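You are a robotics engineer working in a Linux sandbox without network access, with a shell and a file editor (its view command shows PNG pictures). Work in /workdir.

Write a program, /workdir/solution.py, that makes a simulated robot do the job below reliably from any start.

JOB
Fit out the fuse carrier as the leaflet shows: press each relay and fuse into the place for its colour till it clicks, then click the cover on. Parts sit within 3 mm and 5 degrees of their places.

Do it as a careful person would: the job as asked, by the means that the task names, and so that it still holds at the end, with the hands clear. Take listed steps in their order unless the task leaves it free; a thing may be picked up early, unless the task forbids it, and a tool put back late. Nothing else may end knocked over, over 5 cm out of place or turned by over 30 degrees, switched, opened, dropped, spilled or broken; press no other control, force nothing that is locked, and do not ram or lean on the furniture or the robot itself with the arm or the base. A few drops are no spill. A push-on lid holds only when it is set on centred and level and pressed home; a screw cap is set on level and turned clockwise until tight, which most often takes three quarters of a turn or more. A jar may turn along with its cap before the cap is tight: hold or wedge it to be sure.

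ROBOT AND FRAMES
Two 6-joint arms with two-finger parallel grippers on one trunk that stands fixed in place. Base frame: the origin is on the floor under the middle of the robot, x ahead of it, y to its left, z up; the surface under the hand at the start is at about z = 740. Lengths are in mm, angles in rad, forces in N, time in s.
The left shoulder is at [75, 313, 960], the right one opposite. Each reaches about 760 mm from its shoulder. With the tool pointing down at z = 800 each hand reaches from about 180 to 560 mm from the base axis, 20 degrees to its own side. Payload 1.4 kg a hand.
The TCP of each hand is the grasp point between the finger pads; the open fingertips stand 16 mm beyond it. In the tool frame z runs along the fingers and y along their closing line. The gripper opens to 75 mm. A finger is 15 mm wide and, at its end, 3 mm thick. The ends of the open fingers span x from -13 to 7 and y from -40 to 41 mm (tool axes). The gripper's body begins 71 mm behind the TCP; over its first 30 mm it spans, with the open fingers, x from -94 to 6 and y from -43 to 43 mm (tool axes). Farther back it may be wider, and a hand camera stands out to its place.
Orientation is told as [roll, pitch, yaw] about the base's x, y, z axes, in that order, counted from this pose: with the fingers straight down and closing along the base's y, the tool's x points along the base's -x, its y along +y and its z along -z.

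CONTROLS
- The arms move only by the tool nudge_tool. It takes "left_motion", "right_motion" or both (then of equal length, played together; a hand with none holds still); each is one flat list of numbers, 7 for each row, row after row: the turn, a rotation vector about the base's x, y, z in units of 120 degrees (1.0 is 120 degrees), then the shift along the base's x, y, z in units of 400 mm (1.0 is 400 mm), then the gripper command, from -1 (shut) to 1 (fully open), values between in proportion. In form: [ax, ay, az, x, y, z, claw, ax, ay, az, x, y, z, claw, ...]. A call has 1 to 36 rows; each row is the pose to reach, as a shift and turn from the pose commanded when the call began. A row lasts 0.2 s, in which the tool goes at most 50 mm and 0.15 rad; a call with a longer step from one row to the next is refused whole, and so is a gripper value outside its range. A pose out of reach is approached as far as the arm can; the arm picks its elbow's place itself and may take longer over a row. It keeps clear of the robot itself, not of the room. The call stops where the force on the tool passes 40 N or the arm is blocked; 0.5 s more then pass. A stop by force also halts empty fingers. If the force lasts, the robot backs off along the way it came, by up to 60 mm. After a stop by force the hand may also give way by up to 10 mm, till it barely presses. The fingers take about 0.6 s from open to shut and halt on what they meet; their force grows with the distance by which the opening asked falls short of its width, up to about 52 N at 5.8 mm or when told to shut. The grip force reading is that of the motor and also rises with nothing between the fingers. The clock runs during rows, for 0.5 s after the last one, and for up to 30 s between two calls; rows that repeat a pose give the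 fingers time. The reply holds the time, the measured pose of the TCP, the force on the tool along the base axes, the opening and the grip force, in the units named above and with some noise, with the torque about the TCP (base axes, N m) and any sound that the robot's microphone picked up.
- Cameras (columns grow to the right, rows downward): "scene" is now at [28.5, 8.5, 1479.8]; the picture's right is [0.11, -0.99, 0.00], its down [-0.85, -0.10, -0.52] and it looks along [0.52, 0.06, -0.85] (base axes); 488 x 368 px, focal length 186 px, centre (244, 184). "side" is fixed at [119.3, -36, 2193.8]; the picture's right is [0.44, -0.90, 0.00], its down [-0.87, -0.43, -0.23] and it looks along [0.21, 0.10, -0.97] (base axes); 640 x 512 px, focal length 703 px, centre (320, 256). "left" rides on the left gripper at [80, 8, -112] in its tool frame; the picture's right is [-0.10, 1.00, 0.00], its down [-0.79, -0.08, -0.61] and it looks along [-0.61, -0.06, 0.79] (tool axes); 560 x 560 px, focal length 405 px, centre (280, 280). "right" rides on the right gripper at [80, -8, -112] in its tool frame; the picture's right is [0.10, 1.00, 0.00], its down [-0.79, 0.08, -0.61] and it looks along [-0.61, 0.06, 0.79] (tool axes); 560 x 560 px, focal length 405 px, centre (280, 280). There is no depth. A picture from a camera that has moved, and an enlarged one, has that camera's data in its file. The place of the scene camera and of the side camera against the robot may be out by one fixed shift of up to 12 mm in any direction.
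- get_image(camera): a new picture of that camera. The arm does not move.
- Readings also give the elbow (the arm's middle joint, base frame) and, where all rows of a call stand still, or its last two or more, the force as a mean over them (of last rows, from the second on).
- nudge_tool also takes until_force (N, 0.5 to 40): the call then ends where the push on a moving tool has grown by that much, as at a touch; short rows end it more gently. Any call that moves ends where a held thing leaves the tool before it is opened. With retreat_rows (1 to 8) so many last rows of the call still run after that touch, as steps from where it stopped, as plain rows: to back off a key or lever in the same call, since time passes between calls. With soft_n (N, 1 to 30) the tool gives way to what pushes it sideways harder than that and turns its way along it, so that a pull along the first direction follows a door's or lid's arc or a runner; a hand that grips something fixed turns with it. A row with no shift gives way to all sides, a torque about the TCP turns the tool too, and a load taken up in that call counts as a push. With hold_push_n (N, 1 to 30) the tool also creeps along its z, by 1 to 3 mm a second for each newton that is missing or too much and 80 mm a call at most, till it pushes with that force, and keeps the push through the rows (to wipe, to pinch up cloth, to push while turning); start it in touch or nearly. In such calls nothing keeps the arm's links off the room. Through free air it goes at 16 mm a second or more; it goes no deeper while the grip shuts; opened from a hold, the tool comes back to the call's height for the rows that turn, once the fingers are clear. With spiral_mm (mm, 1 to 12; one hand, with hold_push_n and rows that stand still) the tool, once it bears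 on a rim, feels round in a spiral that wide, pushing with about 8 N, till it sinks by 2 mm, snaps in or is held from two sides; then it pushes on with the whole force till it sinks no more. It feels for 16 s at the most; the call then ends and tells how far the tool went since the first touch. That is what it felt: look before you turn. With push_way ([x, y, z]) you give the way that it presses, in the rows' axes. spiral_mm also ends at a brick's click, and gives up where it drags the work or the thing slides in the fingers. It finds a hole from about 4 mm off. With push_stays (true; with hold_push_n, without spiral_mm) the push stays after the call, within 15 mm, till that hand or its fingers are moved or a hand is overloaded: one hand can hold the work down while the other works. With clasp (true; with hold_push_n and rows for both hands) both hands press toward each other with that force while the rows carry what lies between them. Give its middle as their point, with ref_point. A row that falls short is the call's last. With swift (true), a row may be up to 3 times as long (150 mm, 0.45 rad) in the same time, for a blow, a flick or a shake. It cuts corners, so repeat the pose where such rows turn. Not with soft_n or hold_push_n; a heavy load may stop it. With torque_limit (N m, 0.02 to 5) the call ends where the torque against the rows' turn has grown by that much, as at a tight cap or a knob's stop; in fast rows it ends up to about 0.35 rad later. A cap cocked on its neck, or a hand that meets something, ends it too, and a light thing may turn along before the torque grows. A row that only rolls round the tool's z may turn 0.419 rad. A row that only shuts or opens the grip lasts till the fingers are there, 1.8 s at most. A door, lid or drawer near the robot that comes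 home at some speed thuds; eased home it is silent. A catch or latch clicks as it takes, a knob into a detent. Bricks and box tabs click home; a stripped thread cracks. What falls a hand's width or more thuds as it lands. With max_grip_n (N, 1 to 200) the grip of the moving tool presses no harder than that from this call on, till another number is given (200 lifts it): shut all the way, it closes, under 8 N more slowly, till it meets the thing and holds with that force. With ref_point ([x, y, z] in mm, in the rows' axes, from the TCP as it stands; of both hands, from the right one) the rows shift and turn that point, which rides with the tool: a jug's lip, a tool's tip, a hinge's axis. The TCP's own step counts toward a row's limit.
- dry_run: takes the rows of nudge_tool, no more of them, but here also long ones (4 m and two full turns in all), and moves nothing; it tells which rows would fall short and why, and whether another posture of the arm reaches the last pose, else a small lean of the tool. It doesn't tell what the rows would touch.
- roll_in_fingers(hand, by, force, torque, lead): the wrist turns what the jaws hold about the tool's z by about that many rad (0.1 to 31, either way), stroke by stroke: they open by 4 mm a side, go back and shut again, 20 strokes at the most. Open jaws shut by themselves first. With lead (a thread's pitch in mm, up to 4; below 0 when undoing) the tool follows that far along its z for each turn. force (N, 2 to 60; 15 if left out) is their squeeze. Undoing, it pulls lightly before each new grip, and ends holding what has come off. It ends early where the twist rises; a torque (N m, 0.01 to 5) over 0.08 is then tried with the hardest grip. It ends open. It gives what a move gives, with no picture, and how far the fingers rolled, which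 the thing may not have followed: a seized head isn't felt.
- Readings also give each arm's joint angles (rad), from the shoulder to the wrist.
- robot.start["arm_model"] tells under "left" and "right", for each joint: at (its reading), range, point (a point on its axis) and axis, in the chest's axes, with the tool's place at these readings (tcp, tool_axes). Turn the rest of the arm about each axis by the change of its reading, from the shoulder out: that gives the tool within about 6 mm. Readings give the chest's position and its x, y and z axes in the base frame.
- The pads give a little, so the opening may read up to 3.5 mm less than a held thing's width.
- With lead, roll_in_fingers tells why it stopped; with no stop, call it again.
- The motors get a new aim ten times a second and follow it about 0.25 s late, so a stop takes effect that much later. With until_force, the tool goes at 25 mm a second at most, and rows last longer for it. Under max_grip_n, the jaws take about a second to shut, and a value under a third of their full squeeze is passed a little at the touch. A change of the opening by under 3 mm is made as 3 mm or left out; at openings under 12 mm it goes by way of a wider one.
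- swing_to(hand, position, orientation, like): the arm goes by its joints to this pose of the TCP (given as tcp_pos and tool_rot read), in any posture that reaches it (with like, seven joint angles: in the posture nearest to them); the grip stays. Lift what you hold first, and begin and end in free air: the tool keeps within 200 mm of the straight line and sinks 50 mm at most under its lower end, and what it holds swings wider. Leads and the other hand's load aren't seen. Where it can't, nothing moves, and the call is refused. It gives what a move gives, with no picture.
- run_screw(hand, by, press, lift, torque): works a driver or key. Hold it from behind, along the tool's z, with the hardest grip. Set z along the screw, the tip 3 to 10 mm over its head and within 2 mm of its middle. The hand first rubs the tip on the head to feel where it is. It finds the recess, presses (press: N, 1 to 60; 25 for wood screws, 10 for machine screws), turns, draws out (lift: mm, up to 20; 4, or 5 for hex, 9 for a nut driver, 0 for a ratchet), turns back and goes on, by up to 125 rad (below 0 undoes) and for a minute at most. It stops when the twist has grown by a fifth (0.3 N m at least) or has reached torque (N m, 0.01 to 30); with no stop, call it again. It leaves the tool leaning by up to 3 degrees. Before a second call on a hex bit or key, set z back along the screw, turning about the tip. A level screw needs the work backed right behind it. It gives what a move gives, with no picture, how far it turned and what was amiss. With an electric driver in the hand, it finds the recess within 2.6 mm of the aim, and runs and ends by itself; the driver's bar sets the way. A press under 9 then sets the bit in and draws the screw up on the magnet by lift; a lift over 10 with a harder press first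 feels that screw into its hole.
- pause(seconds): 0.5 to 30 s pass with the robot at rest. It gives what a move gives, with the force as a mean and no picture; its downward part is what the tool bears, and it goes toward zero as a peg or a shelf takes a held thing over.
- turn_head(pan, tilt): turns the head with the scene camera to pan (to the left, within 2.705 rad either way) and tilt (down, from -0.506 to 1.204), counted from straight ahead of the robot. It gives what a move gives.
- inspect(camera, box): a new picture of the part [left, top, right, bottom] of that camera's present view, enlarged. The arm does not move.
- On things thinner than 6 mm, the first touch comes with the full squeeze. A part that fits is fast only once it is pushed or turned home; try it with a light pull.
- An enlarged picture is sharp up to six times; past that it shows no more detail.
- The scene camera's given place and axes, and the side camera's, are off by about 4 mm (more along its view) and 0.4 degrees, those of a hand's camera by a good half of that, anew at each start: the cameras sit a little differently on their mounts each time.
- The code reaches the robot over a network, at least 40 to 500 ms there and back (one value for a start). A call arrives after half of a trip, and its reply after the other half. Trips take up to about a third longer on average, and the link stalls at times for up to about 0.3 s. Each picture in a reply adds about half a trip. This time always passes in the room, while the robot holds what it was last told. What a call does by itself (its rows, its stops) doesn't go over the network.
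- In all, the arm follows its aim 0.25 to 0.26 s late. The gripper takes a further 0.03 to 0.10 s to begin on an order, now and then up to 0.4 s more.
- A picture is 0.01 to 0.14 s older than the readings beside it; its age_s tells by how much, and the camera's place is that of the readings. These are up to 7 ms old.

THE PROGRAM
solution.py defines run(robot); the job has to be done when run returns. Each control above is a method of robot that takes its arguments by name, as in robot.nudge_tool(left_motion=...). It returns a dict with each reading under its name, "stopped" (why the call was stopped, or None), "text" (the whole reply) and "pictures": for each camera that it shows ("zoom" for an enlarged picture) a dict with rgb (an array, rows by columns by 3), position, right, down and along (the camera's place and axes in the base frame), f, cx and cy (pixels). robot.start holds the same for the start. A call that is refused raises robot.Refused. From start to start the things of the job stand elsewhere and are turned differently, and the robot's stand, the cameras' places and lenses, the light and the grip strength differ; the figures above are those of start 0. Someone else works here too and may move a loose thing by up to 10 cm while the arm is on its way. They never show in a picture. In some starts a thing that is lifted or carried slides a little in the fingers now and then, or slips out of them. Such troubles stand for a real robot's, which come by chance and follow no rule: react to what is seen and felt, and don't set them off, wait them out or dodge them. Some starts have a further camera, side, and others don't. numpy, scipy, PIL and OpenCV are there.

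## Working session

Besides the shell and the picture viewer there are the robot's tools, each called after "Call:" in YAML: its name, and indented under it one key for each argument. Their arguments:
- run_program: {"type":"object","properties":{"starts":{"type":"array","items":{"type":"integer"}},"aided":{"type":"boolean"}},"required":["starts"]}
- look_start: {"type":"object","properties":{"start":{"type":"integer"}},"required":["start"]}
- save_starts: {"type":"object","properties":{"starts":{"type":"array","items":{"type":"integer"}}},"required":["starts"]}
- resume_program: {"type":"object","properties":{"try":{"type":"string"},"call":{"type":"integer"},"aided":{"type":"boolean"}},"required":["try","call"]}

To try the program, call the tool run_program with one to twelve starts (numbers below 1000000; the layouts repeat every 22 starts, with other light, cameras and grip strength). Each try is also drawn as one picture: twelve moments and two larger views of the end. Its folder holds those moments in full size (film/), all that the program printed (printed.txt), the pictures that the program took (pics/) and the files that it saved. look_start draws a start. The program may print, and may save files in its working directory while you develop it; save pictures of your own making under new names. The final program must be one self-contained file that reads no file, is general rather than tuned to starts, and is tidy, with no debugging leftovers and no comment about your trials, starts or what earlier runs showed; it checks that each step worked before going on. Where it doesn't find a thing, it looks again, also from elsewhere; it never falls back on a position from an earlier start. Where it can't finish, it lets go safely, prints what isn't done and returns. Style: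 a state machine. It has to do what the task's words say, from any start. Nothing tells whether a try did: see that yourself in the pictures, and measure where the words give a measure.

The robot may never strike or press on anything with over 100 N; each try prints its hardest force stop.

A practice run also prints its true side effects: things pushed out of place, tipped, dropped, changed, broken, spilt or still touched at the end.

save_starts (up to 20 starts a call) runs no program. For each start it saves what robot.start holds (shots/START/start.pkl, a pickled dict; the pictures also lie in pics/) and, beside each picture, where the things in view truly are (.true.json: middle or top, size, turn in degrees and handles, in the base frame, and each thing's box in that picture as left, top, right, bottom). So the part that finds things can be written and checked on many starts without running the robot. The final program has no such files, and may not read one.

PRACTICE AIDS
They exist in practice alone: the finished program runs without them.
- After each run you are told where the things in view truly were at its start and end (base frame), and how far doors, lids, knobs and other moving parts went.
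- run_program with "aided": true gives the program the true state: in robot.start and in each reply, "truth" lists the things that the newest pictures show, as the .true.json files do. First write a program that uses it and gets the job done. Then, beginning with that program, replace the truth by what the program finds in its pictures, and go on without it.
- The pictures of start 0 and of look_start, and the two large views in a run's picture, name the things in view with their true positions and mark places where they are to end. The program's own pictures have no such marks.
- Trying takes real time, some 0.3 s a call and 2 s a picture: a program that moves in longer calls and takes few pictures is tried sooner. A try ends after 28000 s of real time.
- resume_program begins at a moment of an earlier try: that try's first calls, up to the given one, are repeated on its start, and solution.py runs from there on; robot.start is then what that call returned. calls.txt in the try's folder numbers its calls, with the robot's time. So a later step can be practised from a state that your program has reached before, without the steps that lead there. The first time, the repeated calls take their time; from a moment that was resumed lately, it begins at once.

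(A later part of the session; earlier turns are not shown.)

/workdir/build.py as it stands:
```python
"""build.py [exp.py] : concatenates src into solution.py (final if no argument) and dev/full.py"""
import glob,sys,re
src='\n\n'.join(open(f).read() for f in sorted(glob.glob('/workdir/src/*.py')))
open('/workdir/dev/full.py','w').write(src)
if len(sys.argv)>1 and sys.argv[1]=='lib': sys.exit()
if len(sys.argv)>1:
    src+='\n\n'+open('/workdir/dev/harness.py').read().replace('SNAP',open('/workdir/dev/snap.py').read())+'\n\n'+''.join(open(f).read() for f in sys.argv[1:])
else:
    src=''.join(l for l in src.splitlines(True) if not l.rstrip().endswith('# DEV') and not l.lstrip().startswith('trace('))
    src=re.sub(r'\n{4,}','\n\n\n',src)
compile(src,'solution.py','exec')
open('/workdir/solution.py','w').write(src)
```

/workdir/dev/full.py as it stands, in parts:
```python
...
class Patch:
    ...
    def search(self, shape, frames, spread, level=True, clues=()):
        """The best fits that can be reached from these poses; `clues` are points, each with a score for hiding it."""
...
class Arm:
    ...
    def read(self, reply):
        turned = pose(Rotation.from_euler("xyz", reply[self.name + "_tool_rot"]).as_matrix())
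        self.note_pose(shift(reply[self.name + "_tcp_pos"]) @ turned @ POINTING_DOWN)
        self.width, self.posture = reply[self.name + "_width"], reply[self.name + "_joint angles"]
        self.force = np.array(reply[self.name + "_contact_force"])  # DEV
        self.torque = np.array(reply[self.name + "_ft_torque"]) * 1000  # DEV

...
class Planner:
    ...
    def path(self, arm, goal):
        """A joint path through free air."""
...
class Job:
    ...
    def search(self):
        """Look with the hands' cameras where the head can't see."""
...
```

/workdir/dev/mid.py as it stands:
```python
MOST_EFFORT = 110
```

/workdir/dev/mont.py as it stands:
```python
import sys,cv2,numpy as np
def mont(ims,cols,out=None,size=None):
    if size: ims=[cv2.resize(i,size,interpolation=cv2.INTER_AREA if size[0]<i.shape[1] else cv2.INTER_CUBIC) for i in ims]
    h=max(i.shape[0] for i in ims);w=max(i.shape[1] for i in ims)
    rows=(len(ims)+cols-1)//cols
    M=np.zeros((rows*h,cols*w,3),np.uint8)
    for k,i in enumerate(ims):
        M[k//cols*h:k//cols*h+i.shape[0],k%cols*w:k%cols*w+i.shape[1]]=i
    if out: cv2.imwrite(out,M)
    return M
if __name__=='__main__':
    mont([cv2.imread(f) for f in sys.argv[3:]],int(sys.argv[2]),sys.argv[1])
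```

Call:
run_program:
  starts: [155,156,157,158,159,160,161,162,163,164,165]

```text
start 155: the program ran to its end; ended at 1733 s after 1024 calls; force stops 0; side effects: none; picture: runs/059_start155/film.png
truly, at the start (base frame, mm): blade fuse middle [392.0, 106.0, 744.0], turned 13.0 degrees; blade fuse middle [228.0, 147.0, 744.0], turned 1.0 degrees; blade fuse middle [622.0, 140.0, 744.0], turned 83.0 degrees; blade fuse middle [493.0, 127.0, 749.0], turned 94.0 degrees; blade fuse middle [604.0, 347.0, 744.0], turned 148.0 degrees; blade fuse middle [582.0, 221.0, 744.0], turned 167.0 degrees; blade fuse middle [378.0, 378.0, 744.0], turned 175.0 degrees; blade fuse middle [382.0, 29.0, 744.0], turned 162.0 degrees; relay middle [636.0, -53.0, 752.0], turned 152.0 degrees; relay middle [321.0, -326.0, 752.0], turned 86.0 degrees; relay middle [288.0, -185.0, 752.0], turned -61.0 degrees; relay middle [418.0, -341.0, 752.0], turned 54.0 degrees; fuse cover middle [652.0, -286.0, 773.0], turned -1.0 degrees; relay rack middle [477.0, -336.0, 750.0], turned -86.0 degrees; fuse rack middle [472.0, 235.0, 750.0], turned -86.0 degrees
truly, at the end (base frame, mm): blade fuse middle [483.0, 63.0, 785.0], turned -86.0 degrees; blade fuse middle [485.0, 35.0, 785.0], turned 94.0 degrees; blade fuse middle [487.0, 7.0, 785.0], turned -86.0 degrees; blade fuse middle [495.0, -105.0, 785.0], turned 94.0 degrees; blade fuse middle [491.0, -49.0, 785.0], turned -86.0 degrees; blade fuse middle [493.0, -77.0, 785.0], turned 94.0 degrees; blade fuse middle [489.0, -21.0, 785.0], turned 94.0 degrees; blade fuse middle [497.0, -133.0, 785.0], turned -86.0 degrees; relay middle [537.0, 53.0, 789.0], turned 94.0 degrees; relay middle [541.0,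 -3.0, 789.0], turned 94.0 degrees; relay middle [545.0, -59.0, 789.0], turned 94.0 degrees; relay middle [548.0, -115.0, 789.0], turned 93.0 degrees; fuse cover middle [516.0, -33.0, 806.0], turned 94.0 degrees
Done: all relays and fuses and the cover are home.
Setbacks on the way: K4: no blue relay is to be seen; K4: the part isn't in its place.

start 156: the program ran to its end; ended at 2180 s after 1113 calls; force stops 0; side effects: none; picture: runs/059_start156/film.png
truly, at the start (base frame, mm): blade fuse middle [557.0, 598.0, 744.0], turned -22.0 degrees; blade fuse middle [229.0, 336.0, 744.0], turned -147.0 degrees; blade fuse middle [569.0, 384.0, 744.0], turned -17.0 degrees; blade fuse middle [341.0, 358.0, 744.0], turned 71.0 degrees; blade fuse middle [589.0, 296.0, 744.0], turned 93.0 degrees; blade fuse middle [569.0, 491.0, 744.0], turned -158.0 degrees; blade fuse middle [415.0, 335.0, 750.0], turned 85.0 degrees; blade fuse middle [290.0, 169.0, 744.0], turned 12.0 degrees; relay middle [255.0, -121.0, 752.0], turned 146.0 degrees; relay middle [557.0, -70.0, 752.0], turned -85.0 degrees; relay middle [346.0, 112.0, 752.0], turned -92.0 degrees; relay middle [598.0, 161.0, 752.0], turned 155.0 degrees; fuse cover middle [702.0, -185.0, 773.0], turned -179.0 degrees; relay rack middle [444.0, -111.0, 750.0], turned -85.0 degrees; fuse rack middle [424.0, 459.0, 750.0], turned -85.0 degrees
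truly, at the end (base frame, mm): blade fuse middle [453.0, 149.0, 785.0], turned 95.0 degrees; blade fuse middle [458.0, 93.0, 785.0], turned -85.0 degrees; blade fuse middle [445.0, 232.0, 785.0], turned -85.0 degrees; blade fuse middle [448.0, 204.0, 785.0], turned -85.0 degrees; blade fuse middle [450.0, 177.0, 785.0], turned -85.0 degrees; blade fuse middle [439.0, 288.0, 785.0], turned -85.0 degrees; blade fuse middle [455.0, 121.0, 785.0], turned -85.0 degrees; blade fuse middle [442.0, 260.0, 785.0], turned -85.0 degrees; relay middle [504.0, 168.0, 789.0], turned 96.0 degrees; relay middle [498.0, 223.0, 789.0], turned -84.0 degrees; relay middle [493.0, 279.0, 789.0], turned 96.0 degrees; relay middle [509.0, 112.0, 789.0], turned -85.0 degrees; fuse cover middle [475.0, 193.0, 806.0], turned -85.0 degrees; fuse rack middle [424.0, 459.0, 750.0], turned -85.0 degrees
Done: all relays and fuses and the cover are home.
Setbacks on the way: F5: the thing is out of reach; K2: the part has slid in the fingers; F6: the fingers don't get down round the thing.

start 157: the program ran to its end; ended at 1633 s after 1046 calls; force stops 0; side effects: none; picture: runs/059_start157/film.png
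truly, at the start (base frame, mm): blade fuse middle [366.0, 216.0, 747.0], turned -167.0 degrees; blade fuse middle [261.0, 152.0, 744.0], turned -121.0 degrees; blade fuse middle [550.0, 166.0, 748.0], turned 13.0 degrees; blade fuse middle [289.0, 394.0, 744.0], turned -10.0 degrees; blade fuse middle [348.0, 154.0, 744.0], turned 86.0 degrees; blade fuse middle [295.0, 253.0, 744.0], turned 172.0 degrees; blade fuse middle [559.0, 278.0, 744.0], turned 20.0 degrees; blade fuse middle [498.0, 494.0, 744.0], turned -55.0 degrees; relay middle [320.0, -3.0, 752.0], turned -71.0 degrees; relay middle [392.0, -215.0, 752.0], turned 170.0 degrees; relay middle [751.0, -75.0, 752.0], turned 108.0 degrees; relay middle [319.0, 84.0, 752.0], turned 72.0 degrees; fuse cover middle [692.0, -224.0, 773.0], turned 173.0 degrees; fuse rack middle [390.0, 385.0, 750.0], turned -77.0 degrees; relay rack middle [479.0, -179.0, 750.0], turned -77.0 degrees; leaflet middle [752.0, 238.0, 873.0], turned -83.0 degrees
truly, at the end (base frame, mm): blade fuse middle [457.0, 80.0, 785.0], turned 103.0 degrees; blade fuse middle [469.0, 26.0, 785.0], turned 103.0 degrees; blade fuse middle [439.0, 162.0, 785.0], turned -77.0 degrees; blade fuse middle [463.0, 53.0, 785.0], turned -77.0 degrees; blade fuse middle [451.0, 108.0, 785.0], turned 103.0 degrees; blade fuse middle [426.0, 217.0, 785.0], turned -77.0 degrees; blade fuse middle [445.0, 135.0, 785.0], turned -77.0 degrees; blade fuse middle [433.0, 190.0, 785.0], turned -77.0 degrees; relay middle [481.0, 215.0, 789.0], turned 103.0 degrees; relay middle [493.0, 160.0, 789.0], turned 103.0 degrees; relay middle [505.0, 105.0, 789.0], turned 103.0 degrees; relay middle [518.0, 51.0, 789.0], turned 103.0 degrees; fuse cover middle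 [473.0, 127.0, 806.0], turned -77.0 degrees; fuse rack middle [390.0, 385.0, 750.0], turned -77.0 degrees
Done: all relays and fuses and the cover are home.
Setbacks on the way: F3: the thing isn't where it was.

start 158: the program ran to its end; ended at 1458 s after 905 calls; force stops 0; side effects: none; picture: runs/059_start158/film.png
truly, at the start (base frame, mm): blade fuse middle [599.0, 259.0, 744.0], turned 83.0 degrees; blade fuse middle [324.0, 180.0, 744.0], turned 88.0 degrees; blade fuse middle [582.0, 92.0, 744.0], turned -162.0 degrees; blade fuse middle [366.0, 127.0, 744.0], turned -102.0 degrees; blade fuse middle [344.0, 22.0, 744.0], turned -103.0 degrees; blade fuse middle [611.0, 5.0, 744.0], turned -68.0 degrees; blade fuse middle [383.0, 207.0, 744.0], turned 105.0 degrees; blade fuse middle [442.0, 180.0, 749.0], turned 92.0 degrees; relay middle [393.0, -70.0, 752.0], turned 9.0 degrees; relay middle [382.0, -284.0, 752.0], turned -143.0 degrees; relay middle [322.0, -408.0, 752.0], turned -95.0 degrees; relay middle [256.0, -164.0, 752.0], turned 16.0 degrees; fuse cover middle [634.0, -397.0, 773.0], turned -115.0 degrees; relay rack middle [445.0, -284.0, 750.0], turned -88.0 degrees; fuse rack middle [460.0, 287.0, 750.0], turned -88.0 degrees
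truly, at the end (base frame, mm): blade fuse middle [470.0, -25.0, 785.0], turned 92.0 degrees; blade fuse middle [466.0, 87.0, 785.0], turned -88.0 degrees; blade fuse middle [467.0, 59.0, 785.0], turned -88.0 degrees; blade fuse middle [468.0, 31.0, 785.0], turned -88.0 degrees; blade fuse middle [469.0, 3.0, 785.0], turned -88.0 degrees; blade fuse middle [464.0, 115.0, 785.0], turned -88.0 degrees; blade fuse middle [471.0, -53.0, 785.0], turned 92.0 degrees; blade fuse middle [472.0, -81.0, 785.0], turned 92.0 degrees; relay middle [518.0, 103.0, 789.0], turned 92.0 degrees; relay middle [520.0, 47.0, 789.0], turned 92.0 degrees; relay middle [522.0, -9.0, 789.0], turned 92.0 degrees; relay middle [524.0, -65.0, 789.0], turned 92.0 degrees; fuse cover middle [494.0, 18.0, 806.0], turned -88.0 degrees; relay rack middle [445.0, -284.0, 750.0], turned -88.0 degrees
Done: all relays and fuses and the cover are home.

start 159: the program ran to its end; ended at 1824 s after 1056 calls; force stops 0; side effects: none; picture: runs/059_start159/film.png
truly, at the start (base frame, mm): blade fuse middle [507.0, 133.0, 744.0], turned -13.0 degrees; blade fuse middle [571.0, 396.0, 744.0], turned 55.0 degrees; blade fuse middle [374.0, 69.0, 744.0], turned 119.0 degrees; blade fuse middle [706.0, 290.0, 744.0], turned 153.0 degrees; blade fuse middle [632.0, 198.0, 744.0], turned -133.0 degrees; blade fuse middle [638.0, -63.0, 744.0], turned 174.0 degrees; blade fuse middle [398.0, -58.0, 744.0], turned 49.0 degrees; blade fuse middle [588.0, -31.0, 744.0], turned -73.0 degrees; relay middle [287.0, -47.0, 752.0], turned 131.0 degrees; relay middle [313.0, -373.0, 752.0], turned -1.0 degrees; relay middle [618.0, -121.0, 752.0], turned 39.0 degrees; relay middle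 [321.0, -294.0, 752.0], turned 136.0 degrees; fuse cover middle [580.0, -384.0, 773.0], turned 78.0 degrees; relay rack middle [401.0, -334.0, 750.0], turned -96.0 degrees; fuse rack middle [500.0, 228.0, 750.0], turned -96.0 degrees
truly, at the end (base frame, mm): blade fuse middle [464.0, -82.0, 785.0], turned 84.0 degrees; blade fuse middle [476.0, 29.0, 785.0], turned -96.0 degrees; blade fuse middle [473.0, 2.0, 785.0], turned -96.0 degrees; blade fuse middle [461.0, -110.0, 785.0], turned -96.0 degrees; blade fuse middle [467.0, -54.0, 785.0], turned -96.0 degrees; blade fuse middle [480.0, 57.0, 785.0], turned -96.0 degrees; blade fuse middle [470.0, -26.0, 785.0], turned 84.0 degrees; blade fuse middle [457.0, -138.0, 785.0], turned 84.0 degrees; relay middle [531.0, 37.0, 789.0], turned 83.0 degrees; relay middle [524.0, -18.0, 789.0], turned 83.0 degrees; relay middle [518.0, -74.0, 789.0], turned 84.0 degrees; relay middle [512.0, -130.0, 789.0], turned 84.0 degrees; fuse cover middle [494.0, -43.0, 806.0], turned 84.0 degrees; relay rack middle [401.0, -334.0, 750.0], turned -96.0 degrees
Done: all relays and fuses and the cover are home.
Setbacks on the way: F1: the thing isn't where it was; K2: the thing isn't where it was.

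start 160: the program ran to its end; ended at 1814 s after 1136 calls; force stops 0; side effects: none; picture: runs/059_start160/film.png
truly, at the start (base frame, mm): blade fuse middle [434.0, 239.0, 744.0], turned -59.0 degrees; blade fuse middle [706.0, -13.0, 744.0], turned 169.0 degrees; blade fuse middle [489.0, 59.0, 744.0], turned 163.0 degrees; blade fuse middle [404.0, 72.0, 744.0], turned 62.0 degrees; blade fuse middle [654.0, -158.0, 744.0], turned -88.0 degrees; blade fuse middle [523.0, 107.0, 746.0], turned 123.0 degrees; blade fuse middle [367.0, -16.0, 744.0], turned -44.0 degrees; blade fuse middle [721.0, 88.0, 744.0], turned 82.0 degrees; relay middle [328.0, -381.0, 752.0], turned 93.0 degrees; relay middle [376.0, -116.0, 752.0], turned -33.0 degrees; relay middle [337.0, -166.0, 752.0], turned 87.0 degrees; relay middle [612.0, -221.0, 754.0], turned 78.0 degrees; fuse cover middle [602.0, -482.0, 773.0], turned -119.0 degrees; relay rack middle [438.0, -360.0, 750.0], turned -101.0 degrees; fuse rack middle [584.0, 191.0, 750.0], turned -101.0 degrees
truly, at the end (base frame, mm): blade fuse middle [549.0, 23.0, 785.0], turned 79.0 degrees; blade fuse middle [510.0, -169.0, 785.0], turned 79.0 degrees; blade fuse middle [538.0, -32.0, 785.0], turned 79.0 degrees; blade fuse middle [516.0, -142.0, 785.0], turned 79.0 degrees; blade fuse middle [527.0, -87.0, 785.0], turned 79.0 degrees; blade fuse middle [522.0, -114.0, 785.0], turned -101.0 degrees; blade fuse middle [533.0, -59.0, 785.0], turned 79.0 degrees; blade fuse middle [544.0, -4.0, 785.0], turned 79.0 degrees; relay middle [598.0, -1.0, 789.0], turned 79.0 degrees; relay middle [587.0, -56.0, 789.0], turned 78.0 degrees; relay middle [576.0, -111.0, 789.0], turned 79.0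 degrees; relay middle [565.0, -166.0, 789.0], turned 78.0 degrees; fuse cover middle [555.0, -78.0, 806.0], turned -101.0 degrees; relay rack middle [438.0, -360.0, 750.0], turned -101.0 degrees
Done: all relays and fuses and the cover are home.

start 161: the program ran to its end; ended at 1449 s after 1017 calls; force stops 0; side effects: none; picture: runs/059_start161/film.png
truly, at the start (base frame, mm): blade fuse middle [452.0, 407.0, 744.0], turned -173.0 degrees; blade fuse middle [677.0, -6.0, 744.0], turned 114.0 degrees; blade fuse middle [337.0, -24.0, 744.0], turned -176.0 degrees; blade fuse middle [505.0, 281.0, 744.0], turned -60.0 degrees; blade fuse middle [574.0, 191.0, 744.0], turned 88.0 degrees; blade fuse middle [306.0, 152.0, 744.0], turned 144.0 degrees; blade fuse middle [290.0, 276.0, 744.0], turned -164.0 degrees; blade fuse middle [584.0, 254.0, 744.0], turned 17.0 degrees; relay middle [393.0, -22.0, 752.0], turned 21.0 degrees; relay middle [393.0, -204.0, 752.0], turned -106.0 degrees; relay middle [644.0, -182.0, 752.0], turned 31.0 degrees; relay middle [393.0, 95.0, 752.0], turned 101.0 degrees; fuse cover middle [744.0, -341.0, 773.0], turned -53.0 degrees; fuse rack middle [441.0, 238.0, 750.0], turned -75.0 degrees; relay rack middle [546.0, -309.0, 750.0], turned -75.0 degrees
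truly, at the end (base frame, mm): blade fuse middle [513.0, -51.0, 785.0], turned 105.0 degrees; blade fuse middle [528.0, -105.0, 785.0], turned 105.0 degrees; blade fuse middle [492.0, 30.0, 785.0], turned 105.0 degrees; blade fuse middle [499.0, 3.0, 785.0], turned 105.0 degrees; blade fuse middle [506.0, -24.0, 785.0], turned 105.0 degrees; blade fuse middle [478.0, 84.0, 785.0], turned 105.0 degrees; blade fuse middle [521.0, -78.0, 785.0], turned 105.0 degrees; blade fuse middle [485.0, 57.0, 785.0], turned 105.0 degrees; relay middle [532.0, 84.0, 789.0], turned 106.0 degrees; relay middle [547.0, 30.0, 789.0], turned 104.0 degrees; relay middle [561.0, -24.0, 789.0], turned 105.0 degrees; relay middle [575.0, -78.0, 789.0], turned 104.0 degrees; fuse cover middle [528.0, -4.0, 806.0], turned -75.0 degrees
Done: all relays and fuses and the cover are home.

start 162: the program ran to its end; ended at 2589 s after 1644 calls; force stops 3, the hardest at 45 N; side effects: none; picture: runs/059_start162/film.png
truly, at the start (base frame, mm): blade fuse middle [540.0, 125.0, 744.0], turned 178.0 degrees; blade fuse middle [706.0, 217.0, 744.0], turned -25.0 degrees; blade fuse middle [700.0, 147.0, 744.0], turned -33.0 degrees; blade fuse middle [425.0, 263.0, 744.0], turned 113.0 degrees; blade fuse middle [389.0, -24.0, 744.0], turned -162.0 degrees; blade fuse middle [523.0, 377.0, 744.0], turned 121.0 degrees; blade fuse middle [638.0, -15.0, 747.0], turned -8.0 degrees; blade fuse middle [432.0, 53.0, 744.0], turned -114.0 degrees; relay middle [401.0, -171.0, 752.0], turned -160.0 degrees; relay middle [360.0, -422.0, 752.0], turned -127.0 degrees; relay middle [480.0, -212.0, 755.0], turned -135.0 degrees; relay middle [529.0, -498.0, 752.0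], turned 177.0 degrees; fuse cover middle [649.0, -355.0, 773.0], turned -7.0 degrees; relay rack middle [442.0, -337.0, 750.0], turned -98.0 degrees; fuse rack middle [559.0, 222.0, 750.0], turned -98.0 degrees
truly, at the end (base frame, mm): blade fuse middle [513.0, -87.0, 785.0], turned -98.0 degrees; blade fuse middle [505.0, -142.0, 785.0], turned 82.0 degrees; blade fuse middle [525.0, -4.0, 785.0], turned -98.0 degrees; blade fuse middle [521.0, -31.0, 785.0], turned 82.0 degrees; blade fuse middle [517.0, -59.0, 785.0], turned -98.0 degrees; blade fuse middle [533.0, 52.0, 785.0], turned -98.0 degrees; blade fuse middle [510.0, -115.0, 785.0], turned -98.0 degrees; blade fuse middle [529.0, 24.0, 785.0], turned 82.0 degrees; relay middle [584.0, 30.0, 789.0], turned 83.0 degrees; relay middle [576.0, -25.0, 789.0], turned 82.0 degrees; relay middle [567.0, -81.0, 789.0], turned 82.0 degrees; relay middle [560.0, -136.0, 789.0], turned 81.0 degrees; fuse cover middle [545.0, -49.0, 806.0], turned 82.0 degrees; relay rack middle [442.0, -337.0, 750.0], turned -98.0 degrees
Done: all relays and fuses and the cover are home.
Setbacks on the way: K4: the part doesn't go in; K4: the part isn't in its place; F3: no clear path; F5: the part isn't in its place; F8: the fingers don't get down round the thing.

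start 163: the program ran to its end; ended at 1744 s after 1133 calls; force stops 1, the hardest at 40 N; side effects: none; picture: runs/059_start163/film.png
truly, at the start (base frame, mm): blade fuse middle [567.0, 358.0, 744.0], turned 116.0 degrees; blade fuse middle [633.0, 272.0, 744.0], turned 71.0 degrees; blade fuse middle [366.0, 115.0, 744.0], turned -52.0 degrees; blade fuse middle [594.0, 210.0, 744.0], turned 108.0 degrees; blade fuse middle [652.0, 130.0, 744.0], turned -119.0 degrees; blade fuse middle [293.0, 202.0, 744.0], turned 124.0 degrees; blade fuse middle [358.0, 198.0, 744.0], turned -75.0 degrees; blade fuse middle [644.0, 1.0, 744.0], turned -55.0 degrees; relay middle [261.0, -245.0, 752.0], turned -163.0 degrees; relay middle [336.0, -75.0, 752.0], turned 156.0 degrees; relay middle [277.0, -359.0, 752.0], turned -123.0 degrees; relay middle [327.0, -8.0, 752.0], turned 92.0 degrees; fuse cover middle [623.0, -414.0, 773.0], turned 159.0 degrees; fuse rack middle [505.0, 219.0, 750.0], turned -96.0 degrees; relay rack middle [408.0, -344.0, 750.0], turned -96.0 degrees
truly, at the end (base frame, mm): blade fuse middle [485.0, 48.0, 785.0], turned -96.0 degrees; blade fuse middle [464.0, -147.0, 785.0], turned 84.0 degrees; blade fuse middle [479.0, -8.0, 785.0], turned -96.0 degrees; blade fuse middle [467.0, -119.0, 785.0], turned 84.0 degrees; blade fuse middle [473.0, -63.0, 785.0], turned 84.0 degrees; blade fuse middle [470.0, -91.0, 785.0], turned 84.0 degrees; blade fuse middle [476.0, -35.0, 785.0], turned 84.0 degrees; blade fuse middle [482.0, 20.0, 785.0], turned -96.0 degrees; relay middle [524.0, -83.0, 789.0], turned -97.0 degrees; relay middle [530.0, -27.0, 789.0], turned -96.0 degrees; relay middle [536.0, 28.0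, 789.0], turned -96.0 degrees; relay middle [518.0, -139.0, 789.0], turned 84.0 degrees; fuse cover middle [500.0, -52.0, 806.0], turned -96.0 degrees; relay rack middle [408.0, -344.0, 750.0], turned -96.0 degrees
Done: all relays and fuses and the cover are home.

start 164: the program ran to its end; ended at 4446 s after 2465 calls; force stops 0; side effects: none; picture: runs/059_start164/film.png
truly, at the start (base frame, mm): blade fuse middle [389.0, 332.0, 744.0], turned -157.0 degrees; blade fuse middle [382.0, 94.0, 744.0], turned -68.0 degrees; blade fuse middle [556.0, 465.0, 744.0], turned -96.0 degrees; blade fuse middle [305.0, 311.0, 744.0], turned -91.0 degrees; blade fuse middle [438.0, -9.0, 744.0], turned 107.0 degrees; blade fuse middle [453.0, 114.0, 744.0], turned 139.0 degrees; blade fuse middle [466.0, 204.0, 744.0], turned -170.0 degrees; blade fuse middle [570.0, 224.0, 750.0], turned 88.0 degrees; relay middle [484.0, 58.0, 754.0], turned -94.0 degrees; relay middle [358.0, -90.0, 752.0], turned -169.0 degrees; relay middle [366.0, -223.0, 752.0], turned 149.0 degrees; relay middle [475.0, -406.0, 752.0], turned 148.0 degrees; fuse cover middle [764.0, -322.0, 773.0], turned 20.0 degrees; fuse rack middle [551.0, 337.0, 750.0], turned -91.0 degrees; relay rack middle [501.0, -232.0, 750.0], turned -91.0 degrees
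truly, at the end (base frame, mm): blade fuse middle [546.0, 165.0, 785.0], turned -91.0 degrees; blade fuse middle [545.0, 137.0, 785.0], turned -92.0 degrees; blade fuse middle [544.0, 109.0, 785.0], turned 89.0 degrees; blade fuse middle [544.0, 81.0, 785.0], turned 89.0 degrees; blade fuse middle [543.0, 53.0, 785.0], turned -91.0 degrees; blade fuse middle [542.0, 25.0, 785.0], turned 89.0 degrees; blade fuse middle [541.0, -3.0, 785.0], turned -91.0 degrees; blade fuse middle [541.0, -31.0, 785.0], turned 89.0 degrees; relay middle [598.0, 149.0, 789.0], turned -91.0 degrees; relay middle [597.0, 94.0, 789.0], turned 88.0 degrees; relay middle [596.0, 38.0, 789.0], turned 89.0 degrees; relay middle [594.0, -18.0, 789.0], turned 88.0 degrees; fuse cover middle [764.0, -322.0, 773.0], turned 20.0 degrees
Not done: K3, cover.
Setbacks on the way: K3: stopped in row 9 (right hand): the held thing left the tool; the commanded pose is now the measured one; K3: the part isn't in its place; K3: no black relay is to be seen.

start 165: the program ran to its end; ended at 1439 s after 1102 calls; force stops 1, the hardest at 40 N; side effects: none; picture: runs/059_start165/film.png
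truly, at the start (base frame, mm): blade fuse middle [264.0, 271.0, 744.0], turned 112.0 degrees; blade fuse middle [337.0, 360.0, 744.0], turned 62.0 degrees; blade fuse middle [342.0, 292.0, 744.0], turned -23.0 degrees; blade fuse middle [509.0, 437.0, 744.0], turned -144.0 degrees; blade fuse middle [586.0, 164.0, 744.0], turned 148.0 degrees; blade fuse middle [342.0, 161.0, 744.0], turned -143.0 degrees; blade fuse middle [590.0, 103.0, 744.0], turned -40.0 degrees; blade fuse middle [627.0, 31.0, 744.0], turned 110.0 degrees; relay middle [407.0, -281.0, 752.0], turned -173.0 degrees; relay middle [336.0, -164.0, 752.0], turned -101.0 degrees; relay middle [501.0, -160.0, 754.0], turned -11.0 degrees; relay middle [576.0, -152.0, 755.0], turned 72.0 degrees; fuse cover middle [697.0, -327.0, 773.0], turned 47.0 degrees; fuse rack middle [456.0, 278.0, 750.0], turned -84.0 degrees; relay rack middle [484.0, -293.0, 750.0], turned -84.0 degrees
truly, at the end (base frame, mm): blade fuse middle [489.0, -33.0, 785.0], turned -84.0 degrees; blade fuse middle [496.0, -88.0, 785.0], turned 96.0 degrees; blade fuse middle [480.0, 51.0, 785.0], turned 96.0 degrees; blade fuse middle [483.0, 23.0, 785.0], turned -84.0 degrees; blade fuse middle [486.0, -5.0, 785.0], turned 96.0 degrees; blade fuse middle [474.0, 107.0, 785.0], turned 96.0 degrees; blade fuse middle [493.0, -60.0, 785.0], turned -84.0 degrees; blade fuse middle [477.0, 79.0, 785.0], turned 96.0 degrees; relay middle [528.0, 99.0, 789.0], turned 96.0 degrees; relay middle [534.0, 43.0, 789.0], turned 96.0 degrees; relay middle [540.0, -13.0, 789.0], turned -84.0 degrees; relay middle [546.0, -68.0, 789.0], turned -84.0 degrees; fuse cover middle [510.0, 12.0, 806.0], turned 96.0 degrees
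Done: all relays and fuses and the cover are home.
Setbacks on the way: K2: stopped in row 6 (left hand): the held thing left the tool; the commanded pose is now the measured one; K2: the part isn't in its place; F1: the thing isn't where it was.
```

```bash
cd /workdir/runs/059_start164; ls | head; ls pics | wc -l; ls pics | head -8; head -c 600 calls.txt; grep -n -i -E "snap|click|left the tool|thud|pop" calls.txt | cut -c1-200 | head -30
```

```text
calls.txt
film
film.png
pics
printed.txt
solution.py
1956
000_left.json
000_left.png
000_right.json
000_right.png
000_scene.json
000_scene.png
000_side.json
000_side.png
1 2.9 s nudge_tool
2 3.7 s swing_to
3 7.6 s nudge_tool
4 8.4 s swing_to
5 9.7 s turn_head
6 10.9 s pause
7 11.1 s get_image
8 11.4 s get_image
9 11.7 s inspect
10 12.1 s inspect
11 12.8 s inspect
12 13.3 s get_image
13 13.6 s inspect
14 13.9 s inspect
15 14.2 s inspect
16 14.5 s inspect
17 14.9 s inspect
18 15.2 s inspect
19 15.7 s inspect
20 16.0 s inspect
21 16.3 s inspect
22 16.7 s inspect
23 17.0 s inspect
24 17.3 s inspect
25 17.6 s inspect
26 18.0 s inspect
27 18.3 s inspect
28 31.5 s nudge_tool
29 36.3 s nudge_tool
30 37.3 s swing_to
31 37.5 s get_image
32 42.8 s nudge_tool
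33 43.7 s sw
```

```bash
cd /workdir/runs/059_start164; awk '{printf "%s", ($4=="inspect"?"i":$4=="get_image"?"g":$4=="nudge_tool"?"n":$4=="swing_to"?"s":"p")} NR%100==0{print " " NR}' calls.txt | head -8; ls pics/*.png | sed 's/pics.//; s/.png//' | awk -F_ '{printf "%s", substr($2,1,1)} NR%100==0{print " " $1}' | head -5; cd /workdir; python build.py dev/mid.py
```

```text
nsnsppggiiigiiiiiiiiiiiiiiinnsgnsgnsgnsgnsgnsgnsgnsgnsgnsgnsgnsgnsnnsgnsgnsgnsgnsgnsgnsgnsgnsgnsgnsg 100
nsgnsiigiiiiiiiiiiiiiiinsinsinnnnninsnsiininnnnnnnsinsnnnnnsnsinnnninsnignnnnnnginsgiiiiiiiiiiiiiiin 200
sinnnnnninsnignnnnnnnnginsgiiiiiiiiiiiiiiinsinnnnnninnnsigiiiiiiiiiiiiiiinsinnnnnninsnnnnnsinnnninsn 300
ignnnnnnnnginsgiiiiiiiiiiiiiiinsinnnnnnninsnnnnnsinnnninsnignnnnnnginsgiiiiiiiiiiiiiiinsinnnninsnnnn 400
nsnsinnnnnninsnsiinnninnnnnnsinsnignnnnnnnginsgiiiiiiiiiiiiiiinsinnnnnninsnsiininnnnnsinsnignnnnnnng 500
insgiiiiiiiiiiiiiiinsinnnnninsnsiininnnnnsinsnignnnnnnnnginsgiiiiiiiiiiiiiiinsinnnninsnsiinnninnnnnn 600
nsinsnignnnnnnignnnnnnnnnginsgiiiiiiiiiiiiiiinsinnnninsnsiininnnnnsinsnignnnnnnginsgiiiiiiiiiiiiiiin 700
sinnnnnninsnsiinnninnnnnnsinsnignnnnnnnnginsgiiiiiiiiiiiiiiinsinnnninsnnnnnsnsinnnninsnsiininnnnnnns 800
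lrsssszzzszzzzzzzzzzzzzzzllllllllllllrrrrrrrllrrllzszzzzzzzzzzzzzrzzlrllrlrrrrrllrrllrrrllzszzzzzzzz 1145
zzzzrzzzlrllrlrrrrrllrrllrrrllzszzzzzzzzzzzzzzzlrrllrlrrzrrlzlrrllsrrzllzszzzzzzzzzzzzzzzzzlzrllzrlz 137
rrzrrlzlrzrllzrrzllzszzzzzzzzzzzzzzzzzlzrllzrlrrrrllrzrllrrllzszzzzzzzzzzzzzzzzlrllrlrrrrllrzrllrrll 1634
zszzzzzzzzzzzzzzzlrllzrlzrrrrlzlrrllrrllzszzzzzzzzzzzzzzzlrllrlrrrrlzlrrllrrllzszzzzzzzzzzzzzzzlrllr 1874
lrrrrllrrllrrzllzszzzzzzzzzzzzzzzlrllrlzrrrrllrrllrrzllzszlzzzzzzzzzzzzzzlrllrlrrrrllrrlllrrzllzszzz 2141
```

Call:
run_program:
  starts: [164,162]
  aided: true

```text
start 164: the program ran to its end; ended at 1826 s after 1199 calls; force stops 1, the hardest at 40 N; side effects: none; picture: runs/060_start164/film.png
truly, at the start (base frame, mm): blade fuse middle [389.0, 332.0, 744.0], turned -157.0 degrees; blade fuse middle [382.0, 94.0, 744.0], turned -68.0 degrees; blade fuse middle [556.0, 465.0, 744.0], turned -96.0 degrees; blade fuse middle [305.0, 311.0, 744.0], turned -91.0 degrees; blade fuse middle [438.0, -9.0, 744.0], turned 107.0 degrees; blade fuse middle [453.0, 114.0, 744.0], turned 139.0 degrees; blade fuse middle [466.0, 204.0, 744.0], turned -170.0 degrees; blade fuse middle [570.0, 224.0, 750.0], turned 88.0 degrees; relay middle [484.0, 58.0, 754.0], turned -94.0 degrees; relay middle [358.0, -90.0, 752.0], turned -169.0 degrees; relay middle [366.0, -223.0, 752.0], turned 149.0 degrees; relay middle [475.0, -406.0, 752.0], turned 148.0 degrees; fuse cover middle [764.0, -322.0, 773.0], turned 20.0 degrees; fuse rack middle [551.0, 337.0, 750.0], turned -91.0 degrees; relay rack middle [501.0, -232.0, 750.0], turned -91.0 degrees
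truly, at the end (base frame, mm): blade fuse middle [546.0, 165.0, 785.0], turned -91.0 degrees; blade fuse middle [545.0, 137.0, 785.0], turned -91.0 degrees; blade fuse middle [544.0, 109.0, 785.0], turned 89.0 degrees; blade fuse middle [544.0, 81.0, 785.0], turned -91.0 degrees; blade fuse middle [543.0, 53.0, 785.0], turned 89.0 degrees; blade fuse middle [542.0, 25.0, 785.0], turned 89.0 degrees; blade fuse middle [541.0, -3.0, 785.0], turned -91.0 degrees; blade fuse middle [541.0, -31.0, 785.0], turned 89.0 degrees; relay middle [598.0, 149.0, 789.0], turned -91.0 degrees; relay middle [597.0, 94.0, 789.0], turned -92.0 degrees; relay middle [595.0, 38.0, 789.0], turned 88.0 degrees; relay middle [594.0, -18.0, 789.0], turned 88.0 degrees; fuse cover middle [569.0, 66.0, 806.0], turned -91.0 degrees
Done: all relays and fuses and the cover are home.
Setbacks on the way: K3: stopped in row 17 (right hand): the held thing left the tool; the commanded pose is now the measured one; K3: the part isn't in its place; F4: the part doesn't go in; F4: the part isn't in its place.

start 162: the program ran to its end; ended at 1682 s after 1101 calls; force stops 0; side effects: none; picture: runs/060_start162/film.png
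truly, at the start (base frame, mm): blade fuse middle [540.0, 125.0, 744.0], turned 178.0 degrees; blade fuse middle [706.0, 217.0, 744.0], turned -25.0 degrees; blade fuse middle [700.0, 147.0, 744.0], turned -33.0 degrees; blade fuse middle [425.0, 263.0, 744.0], turned 113.0 degrees; blade fuse middle [389.0, -24.0, 744.0], turned -162.0 degrees; blade fuse middle [523.0, 377.0, 744.0], turned 121.0 degrees; blade fuse middle [638.0, -15.0, 747.0], turned -8.0 degrees; blade fuse middle [432.0, 53.0, 744.0], turned -114.0 degrees; relay middle [401.0, -171.0, 752.0], turned -160.0 degrees; relay middle [360.0, -422.0, 752.0], turned -127.0 degrees; relay middle [480.0, -212.0, 755.0], turned -135.0 degrees; relay middle [529.0, -498.0, 752.0], turned 177.0 degrees; fuse cover middle [649.0, -355.0, 773.0], turned -7.0 degrees; relay rack middle [442.0, -337.0, 750.0], turned -98.0 degrees; fuse rack middle [559.0, 222.0, 750.0], turned -98.0 degrees
truly, at the end (base frame, mm): blade fuse middle [513.0, -87.0, 785.0], turned 82.0 degrees; blade fuse middle [505.0, -142.0, 785.0], turned 82.0 degrees; blade fuse middle [525.0, -4.0, 785.0], turned -98.0 degrees; blade fuse middle [522.0, -31.0, 785.0], turned 82.0 degrees; blade fuse middle [518.0, -59.0, 785.0], turned 82.0 degrees; blade fuse middle [534.0, 52.0, 785.0], turned 82.0 degrees; blade fuse middle [509.0, -115.0, 785.0], turned 82.0 degrees; blade fuse middle [530.0, 24.0, 785.0], turned 82.0 degrees; relay middle [584.0, 30.0, 789.0], turned 83.0 degrees; relay middle [576.0, -25.0, 789.0], turned 82.0 degrees; relay middle [568.0, -81.0, 789.0], turned -98.0 degrees; relay middle [559.0, -136.0, 789.0], turned 81.0 degrees; fuse cover middle [545.0, -49.0, 806.0], turned 82.0 degrees; relay rack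 middle [442.0, -337.0, 750.0], turned -98.0 degrees
Done: all relays and fuses and the cover are home.
```

```bash
cd /workdir/runs/059_start164; awk '{printf "%s", ($4=="inspect"?"i":$4=="get_image"?"g":$4=="nudge_tool"?"n":$4=="swing_to"?"s":"p")} NR%100==0{print " " NR}' calls.txt | sed -n 9,11p; ls pics/{89,90,91,92}?_*.png | sed 's/pics.//; s/.png//' | grep -E "zoom|scene" | tr '\n' ' '; grep -E "sits K[13]" ../060_start164/log.txt | cut -c1-120; sed -n '/^def find_print/,/^def /p' /workdir/src/d_carrier.py; sed -n 1,45p /workdir/src/d_carrier.py
```

```text
insnignnnnnnginsgiiiiiiiiiiiiiiinsinnnnninsnsiinnninnnnnnnsinsnignnnnnnnnginsiiiigiiiiiiiiiiiiiiinsg 900
nsnsgnsnsgnsgnsnsgnsnsgnsnsgnsgnsgnsgnsnsgnsgnsnsgnsgnsnsgnsgnsnsgnsgnsnsgnsgnsigiiiiiiiiiiiiiiinsgn 1000
snsgnsnsgnsgnsnsgnsnsgnsnsgnsgnsgnsgnsnsgnsgnsnsgnsgnsnsgnsgnsnsgnsgnsnsgnsgnsigiiiiiiiiiiiiiiinsgns 1100
893_zoom 898_zoom 899_zoom 903_zoom 912_zoom 916_zoom 928_zoom c184 v46 217s   sits K1 True 0.80 1.00 1.00 [-0.26 0.15 -0.06 0.67 0.65 0.74]
c275 v62 308s   sits K3 False 0.43 0.00 1.00 [ 0. -0.02 -0.14 1.63 -0.8 0.59]
c370 v79 410s   sits K3 True 0.79 1.00 1.00 [ 0.11 0.12 -0.18 0.14 -0.1 -0.06]
c1130 v234 1301s   sits K1 True 0.77 0.68 1.00 [ 0.01 -0.02 -0.32 0.34 0.38 0.66]
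c1132 v236 1302s   sits K3 True 0.80 1.00 1.00 [ 0. 0. -0.13 0.01 -0.41 -0.04]
def find_print(view, frame, reach):
    """Which of the print's points show within `reach` mm to either side of where they should be, and how far off."""
    steps = np.arange(-reach - 2, reach + 2.01, 0.1)
    pixels = view.pixels(place(frame, PRINT_POINTS[:, None] + steps[:, None] * PRINT_SIDEWAYS[:, None]))
    profile = cv2.GaussianBlur(sample(view.rgb.min(-1).astype(np.float32), pixels), (21, 1), 3.5)
    flanks = np.where(PRINT_WIDTHS[:, None] > 1, np.maximum(profile[:, 2:-38], profile[:, 38:-2]),
                      np.maximum(profile[:, 8:-32], profile[:, 32:-8]))
    ridge = profile[:, 20:-20] - flanks
    peak, rows = ridge.argmax(1), np.arange(len(ridge))
    height = ridge[rows, peak]
    good = view.shows(pixels).all(1) & (height > 8) & (peak > 0) & (peak < ridge.shape[1] - 1)
    window = np.arange(-15, 16)
    crest = profile[rows[:, None], peak[:, None] + 20 + window] - (profile[rows, peak + 20] - 0.6 * height)[:, None]
    crest = np.maximum(crest, 1e-6)
    return good, steps[peak + 20] + 0.1 * (crest @ window) / crest.sum(1)


def match_print(view, frame, reach, hidden):
# ------------------------------------------------------------- the carrier
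# Its frame lies in the middle of its top, x from F1 to F8 and y toward the relays.

CARRIER_HEIGHT = 40.0
CARRIER_HALF = np.array([125.0, 58.5])
RELAY_PITCH, FUSE_PITCH = 56.0, 28.0
RELAY_PLACES = vectors(RELAY_PITCH * (np.arange(4) - 1.5), 26.5)
FUSE_PLACES = vectors(FUSE_PITCH * (np.arange(8) - 3.5), -26.5)


def printed_strokes():
    """The straight white strokes on the carrier: x0, y0, x1, y1 and width."""
    def outline(x, y):
        return [(-x, -y, x, -y, 0.8), (-x, y, x, y, 0.8), (-x, -y, -x, y, 0.8), (x, -y, x, y, 0.8)]

    letter_k = [(-6.15, 16.6, -6.15, 25.2, 1.8)]
    letter_f = [(-5.74, -28.5, -5.74, -20.0, 1.8), (-4.7, -20.2, -0.3, -20.2, 1.4), (-4.7, -24.2, -0.5, -24.2, 1.4)]
    marks = [(RELAY_PLACES, outline(15.8, 12.8) + letter_k), (FUSE_PLACES, outline(5.33, 15.35) + letter_f)]
    return np.vstack([np.array(strokes) + (x, y, x, y, 0) for places, strokes in marks for x, y, _ in places])


def print_samples():
    """Points along the strokes, with each stroke's direction and width."""
    rows = []
    for x0, y0, x1, y1, width in printed_strokes():
        start, run = vectors(x0, y0), vectors(x1 - x0, y1 - y0)
        count = max(1, int(length(run) / 2.5))
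        rows += [np.r_[start + run * (i + 0.5) / count, unit(run), width] for i in range(count)]
    rows = np.array(rows)
    return rows[:, :3], rows[:, 3:6], rows[:, 6]


def print_template():
    """The carrier's top at one pixel to the mm."""
    image = np.zeros((112 * 4, 244 * 4), np.float32)
    for x0, y0, x1, y1, width in np.round((printed_strokes() + (122, 56, 122, 56, 0)) * 4).astype(int):
        cv2.line(image, (x0, y0), (x1, y1), 1, width)
    return blur(cv2.resize(image, (244, 112), interpolation=cv2.INTER_AREA), 1.3)


PRINT_POINTS, PRINT_DIRECTIONS, PRINT_WIDTHS = print_samples()
PRINT_SIDEWAYS = np.cross(PRINT_DIRECTIONS, EZ)
PRINT_TEMPLATE = print_template()
```

```bash
cd /workdir/runs/059_start164; cat > /tmp/v4.py <<'E'
import sys,glob,re,json,cv2,numpy as np
sys.path.insert(0,'/workdir/dev')
from mont import mont
fs=sorted(glob.glob('pics/*.png'),key=lambda f:(int(f[5:].split('_')[0]),f))
s=''.join(f.split('_')[1][0] if 'side' not in f else 'd' for f in fs)
for m in re.finditer('zzzzsz{15}',s): print(fs[m.start():m.start()+5])
m=re.search('zzzzsz{15}',s); 
ims=[cv2.imread(f) for f in fs[m.start():m.start()+4]]
print(open(fs[m.start()+2][:-3]+'json').read())
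mont(ims,4,'/tmp/a.png')
E
python /tmp/v4.py
```

```text
['pics/276_zoom.png', 'pics/279_zoom.png', 'pics/287_zoom.png', 'pics/292_zoom.png', 'pics/293_scene.png']
['pics/931_zoom.png', 'pics/932_zoom.png', 'pics/933_zoom.png', 'pics/934_zoom.png', 'pics/935_scene.png']
{"position": [390.6, -198.2, 932.7], "right": [-0.9044, 0.4178, 0.0862], "down": [0.4163, 0.9085, -0.0369], "along": [-0.0937, 0.0026, -0.9956], "f": 1407.9, "cx": 285.2, "cy": 504.3, "age_s": 0.027}
```

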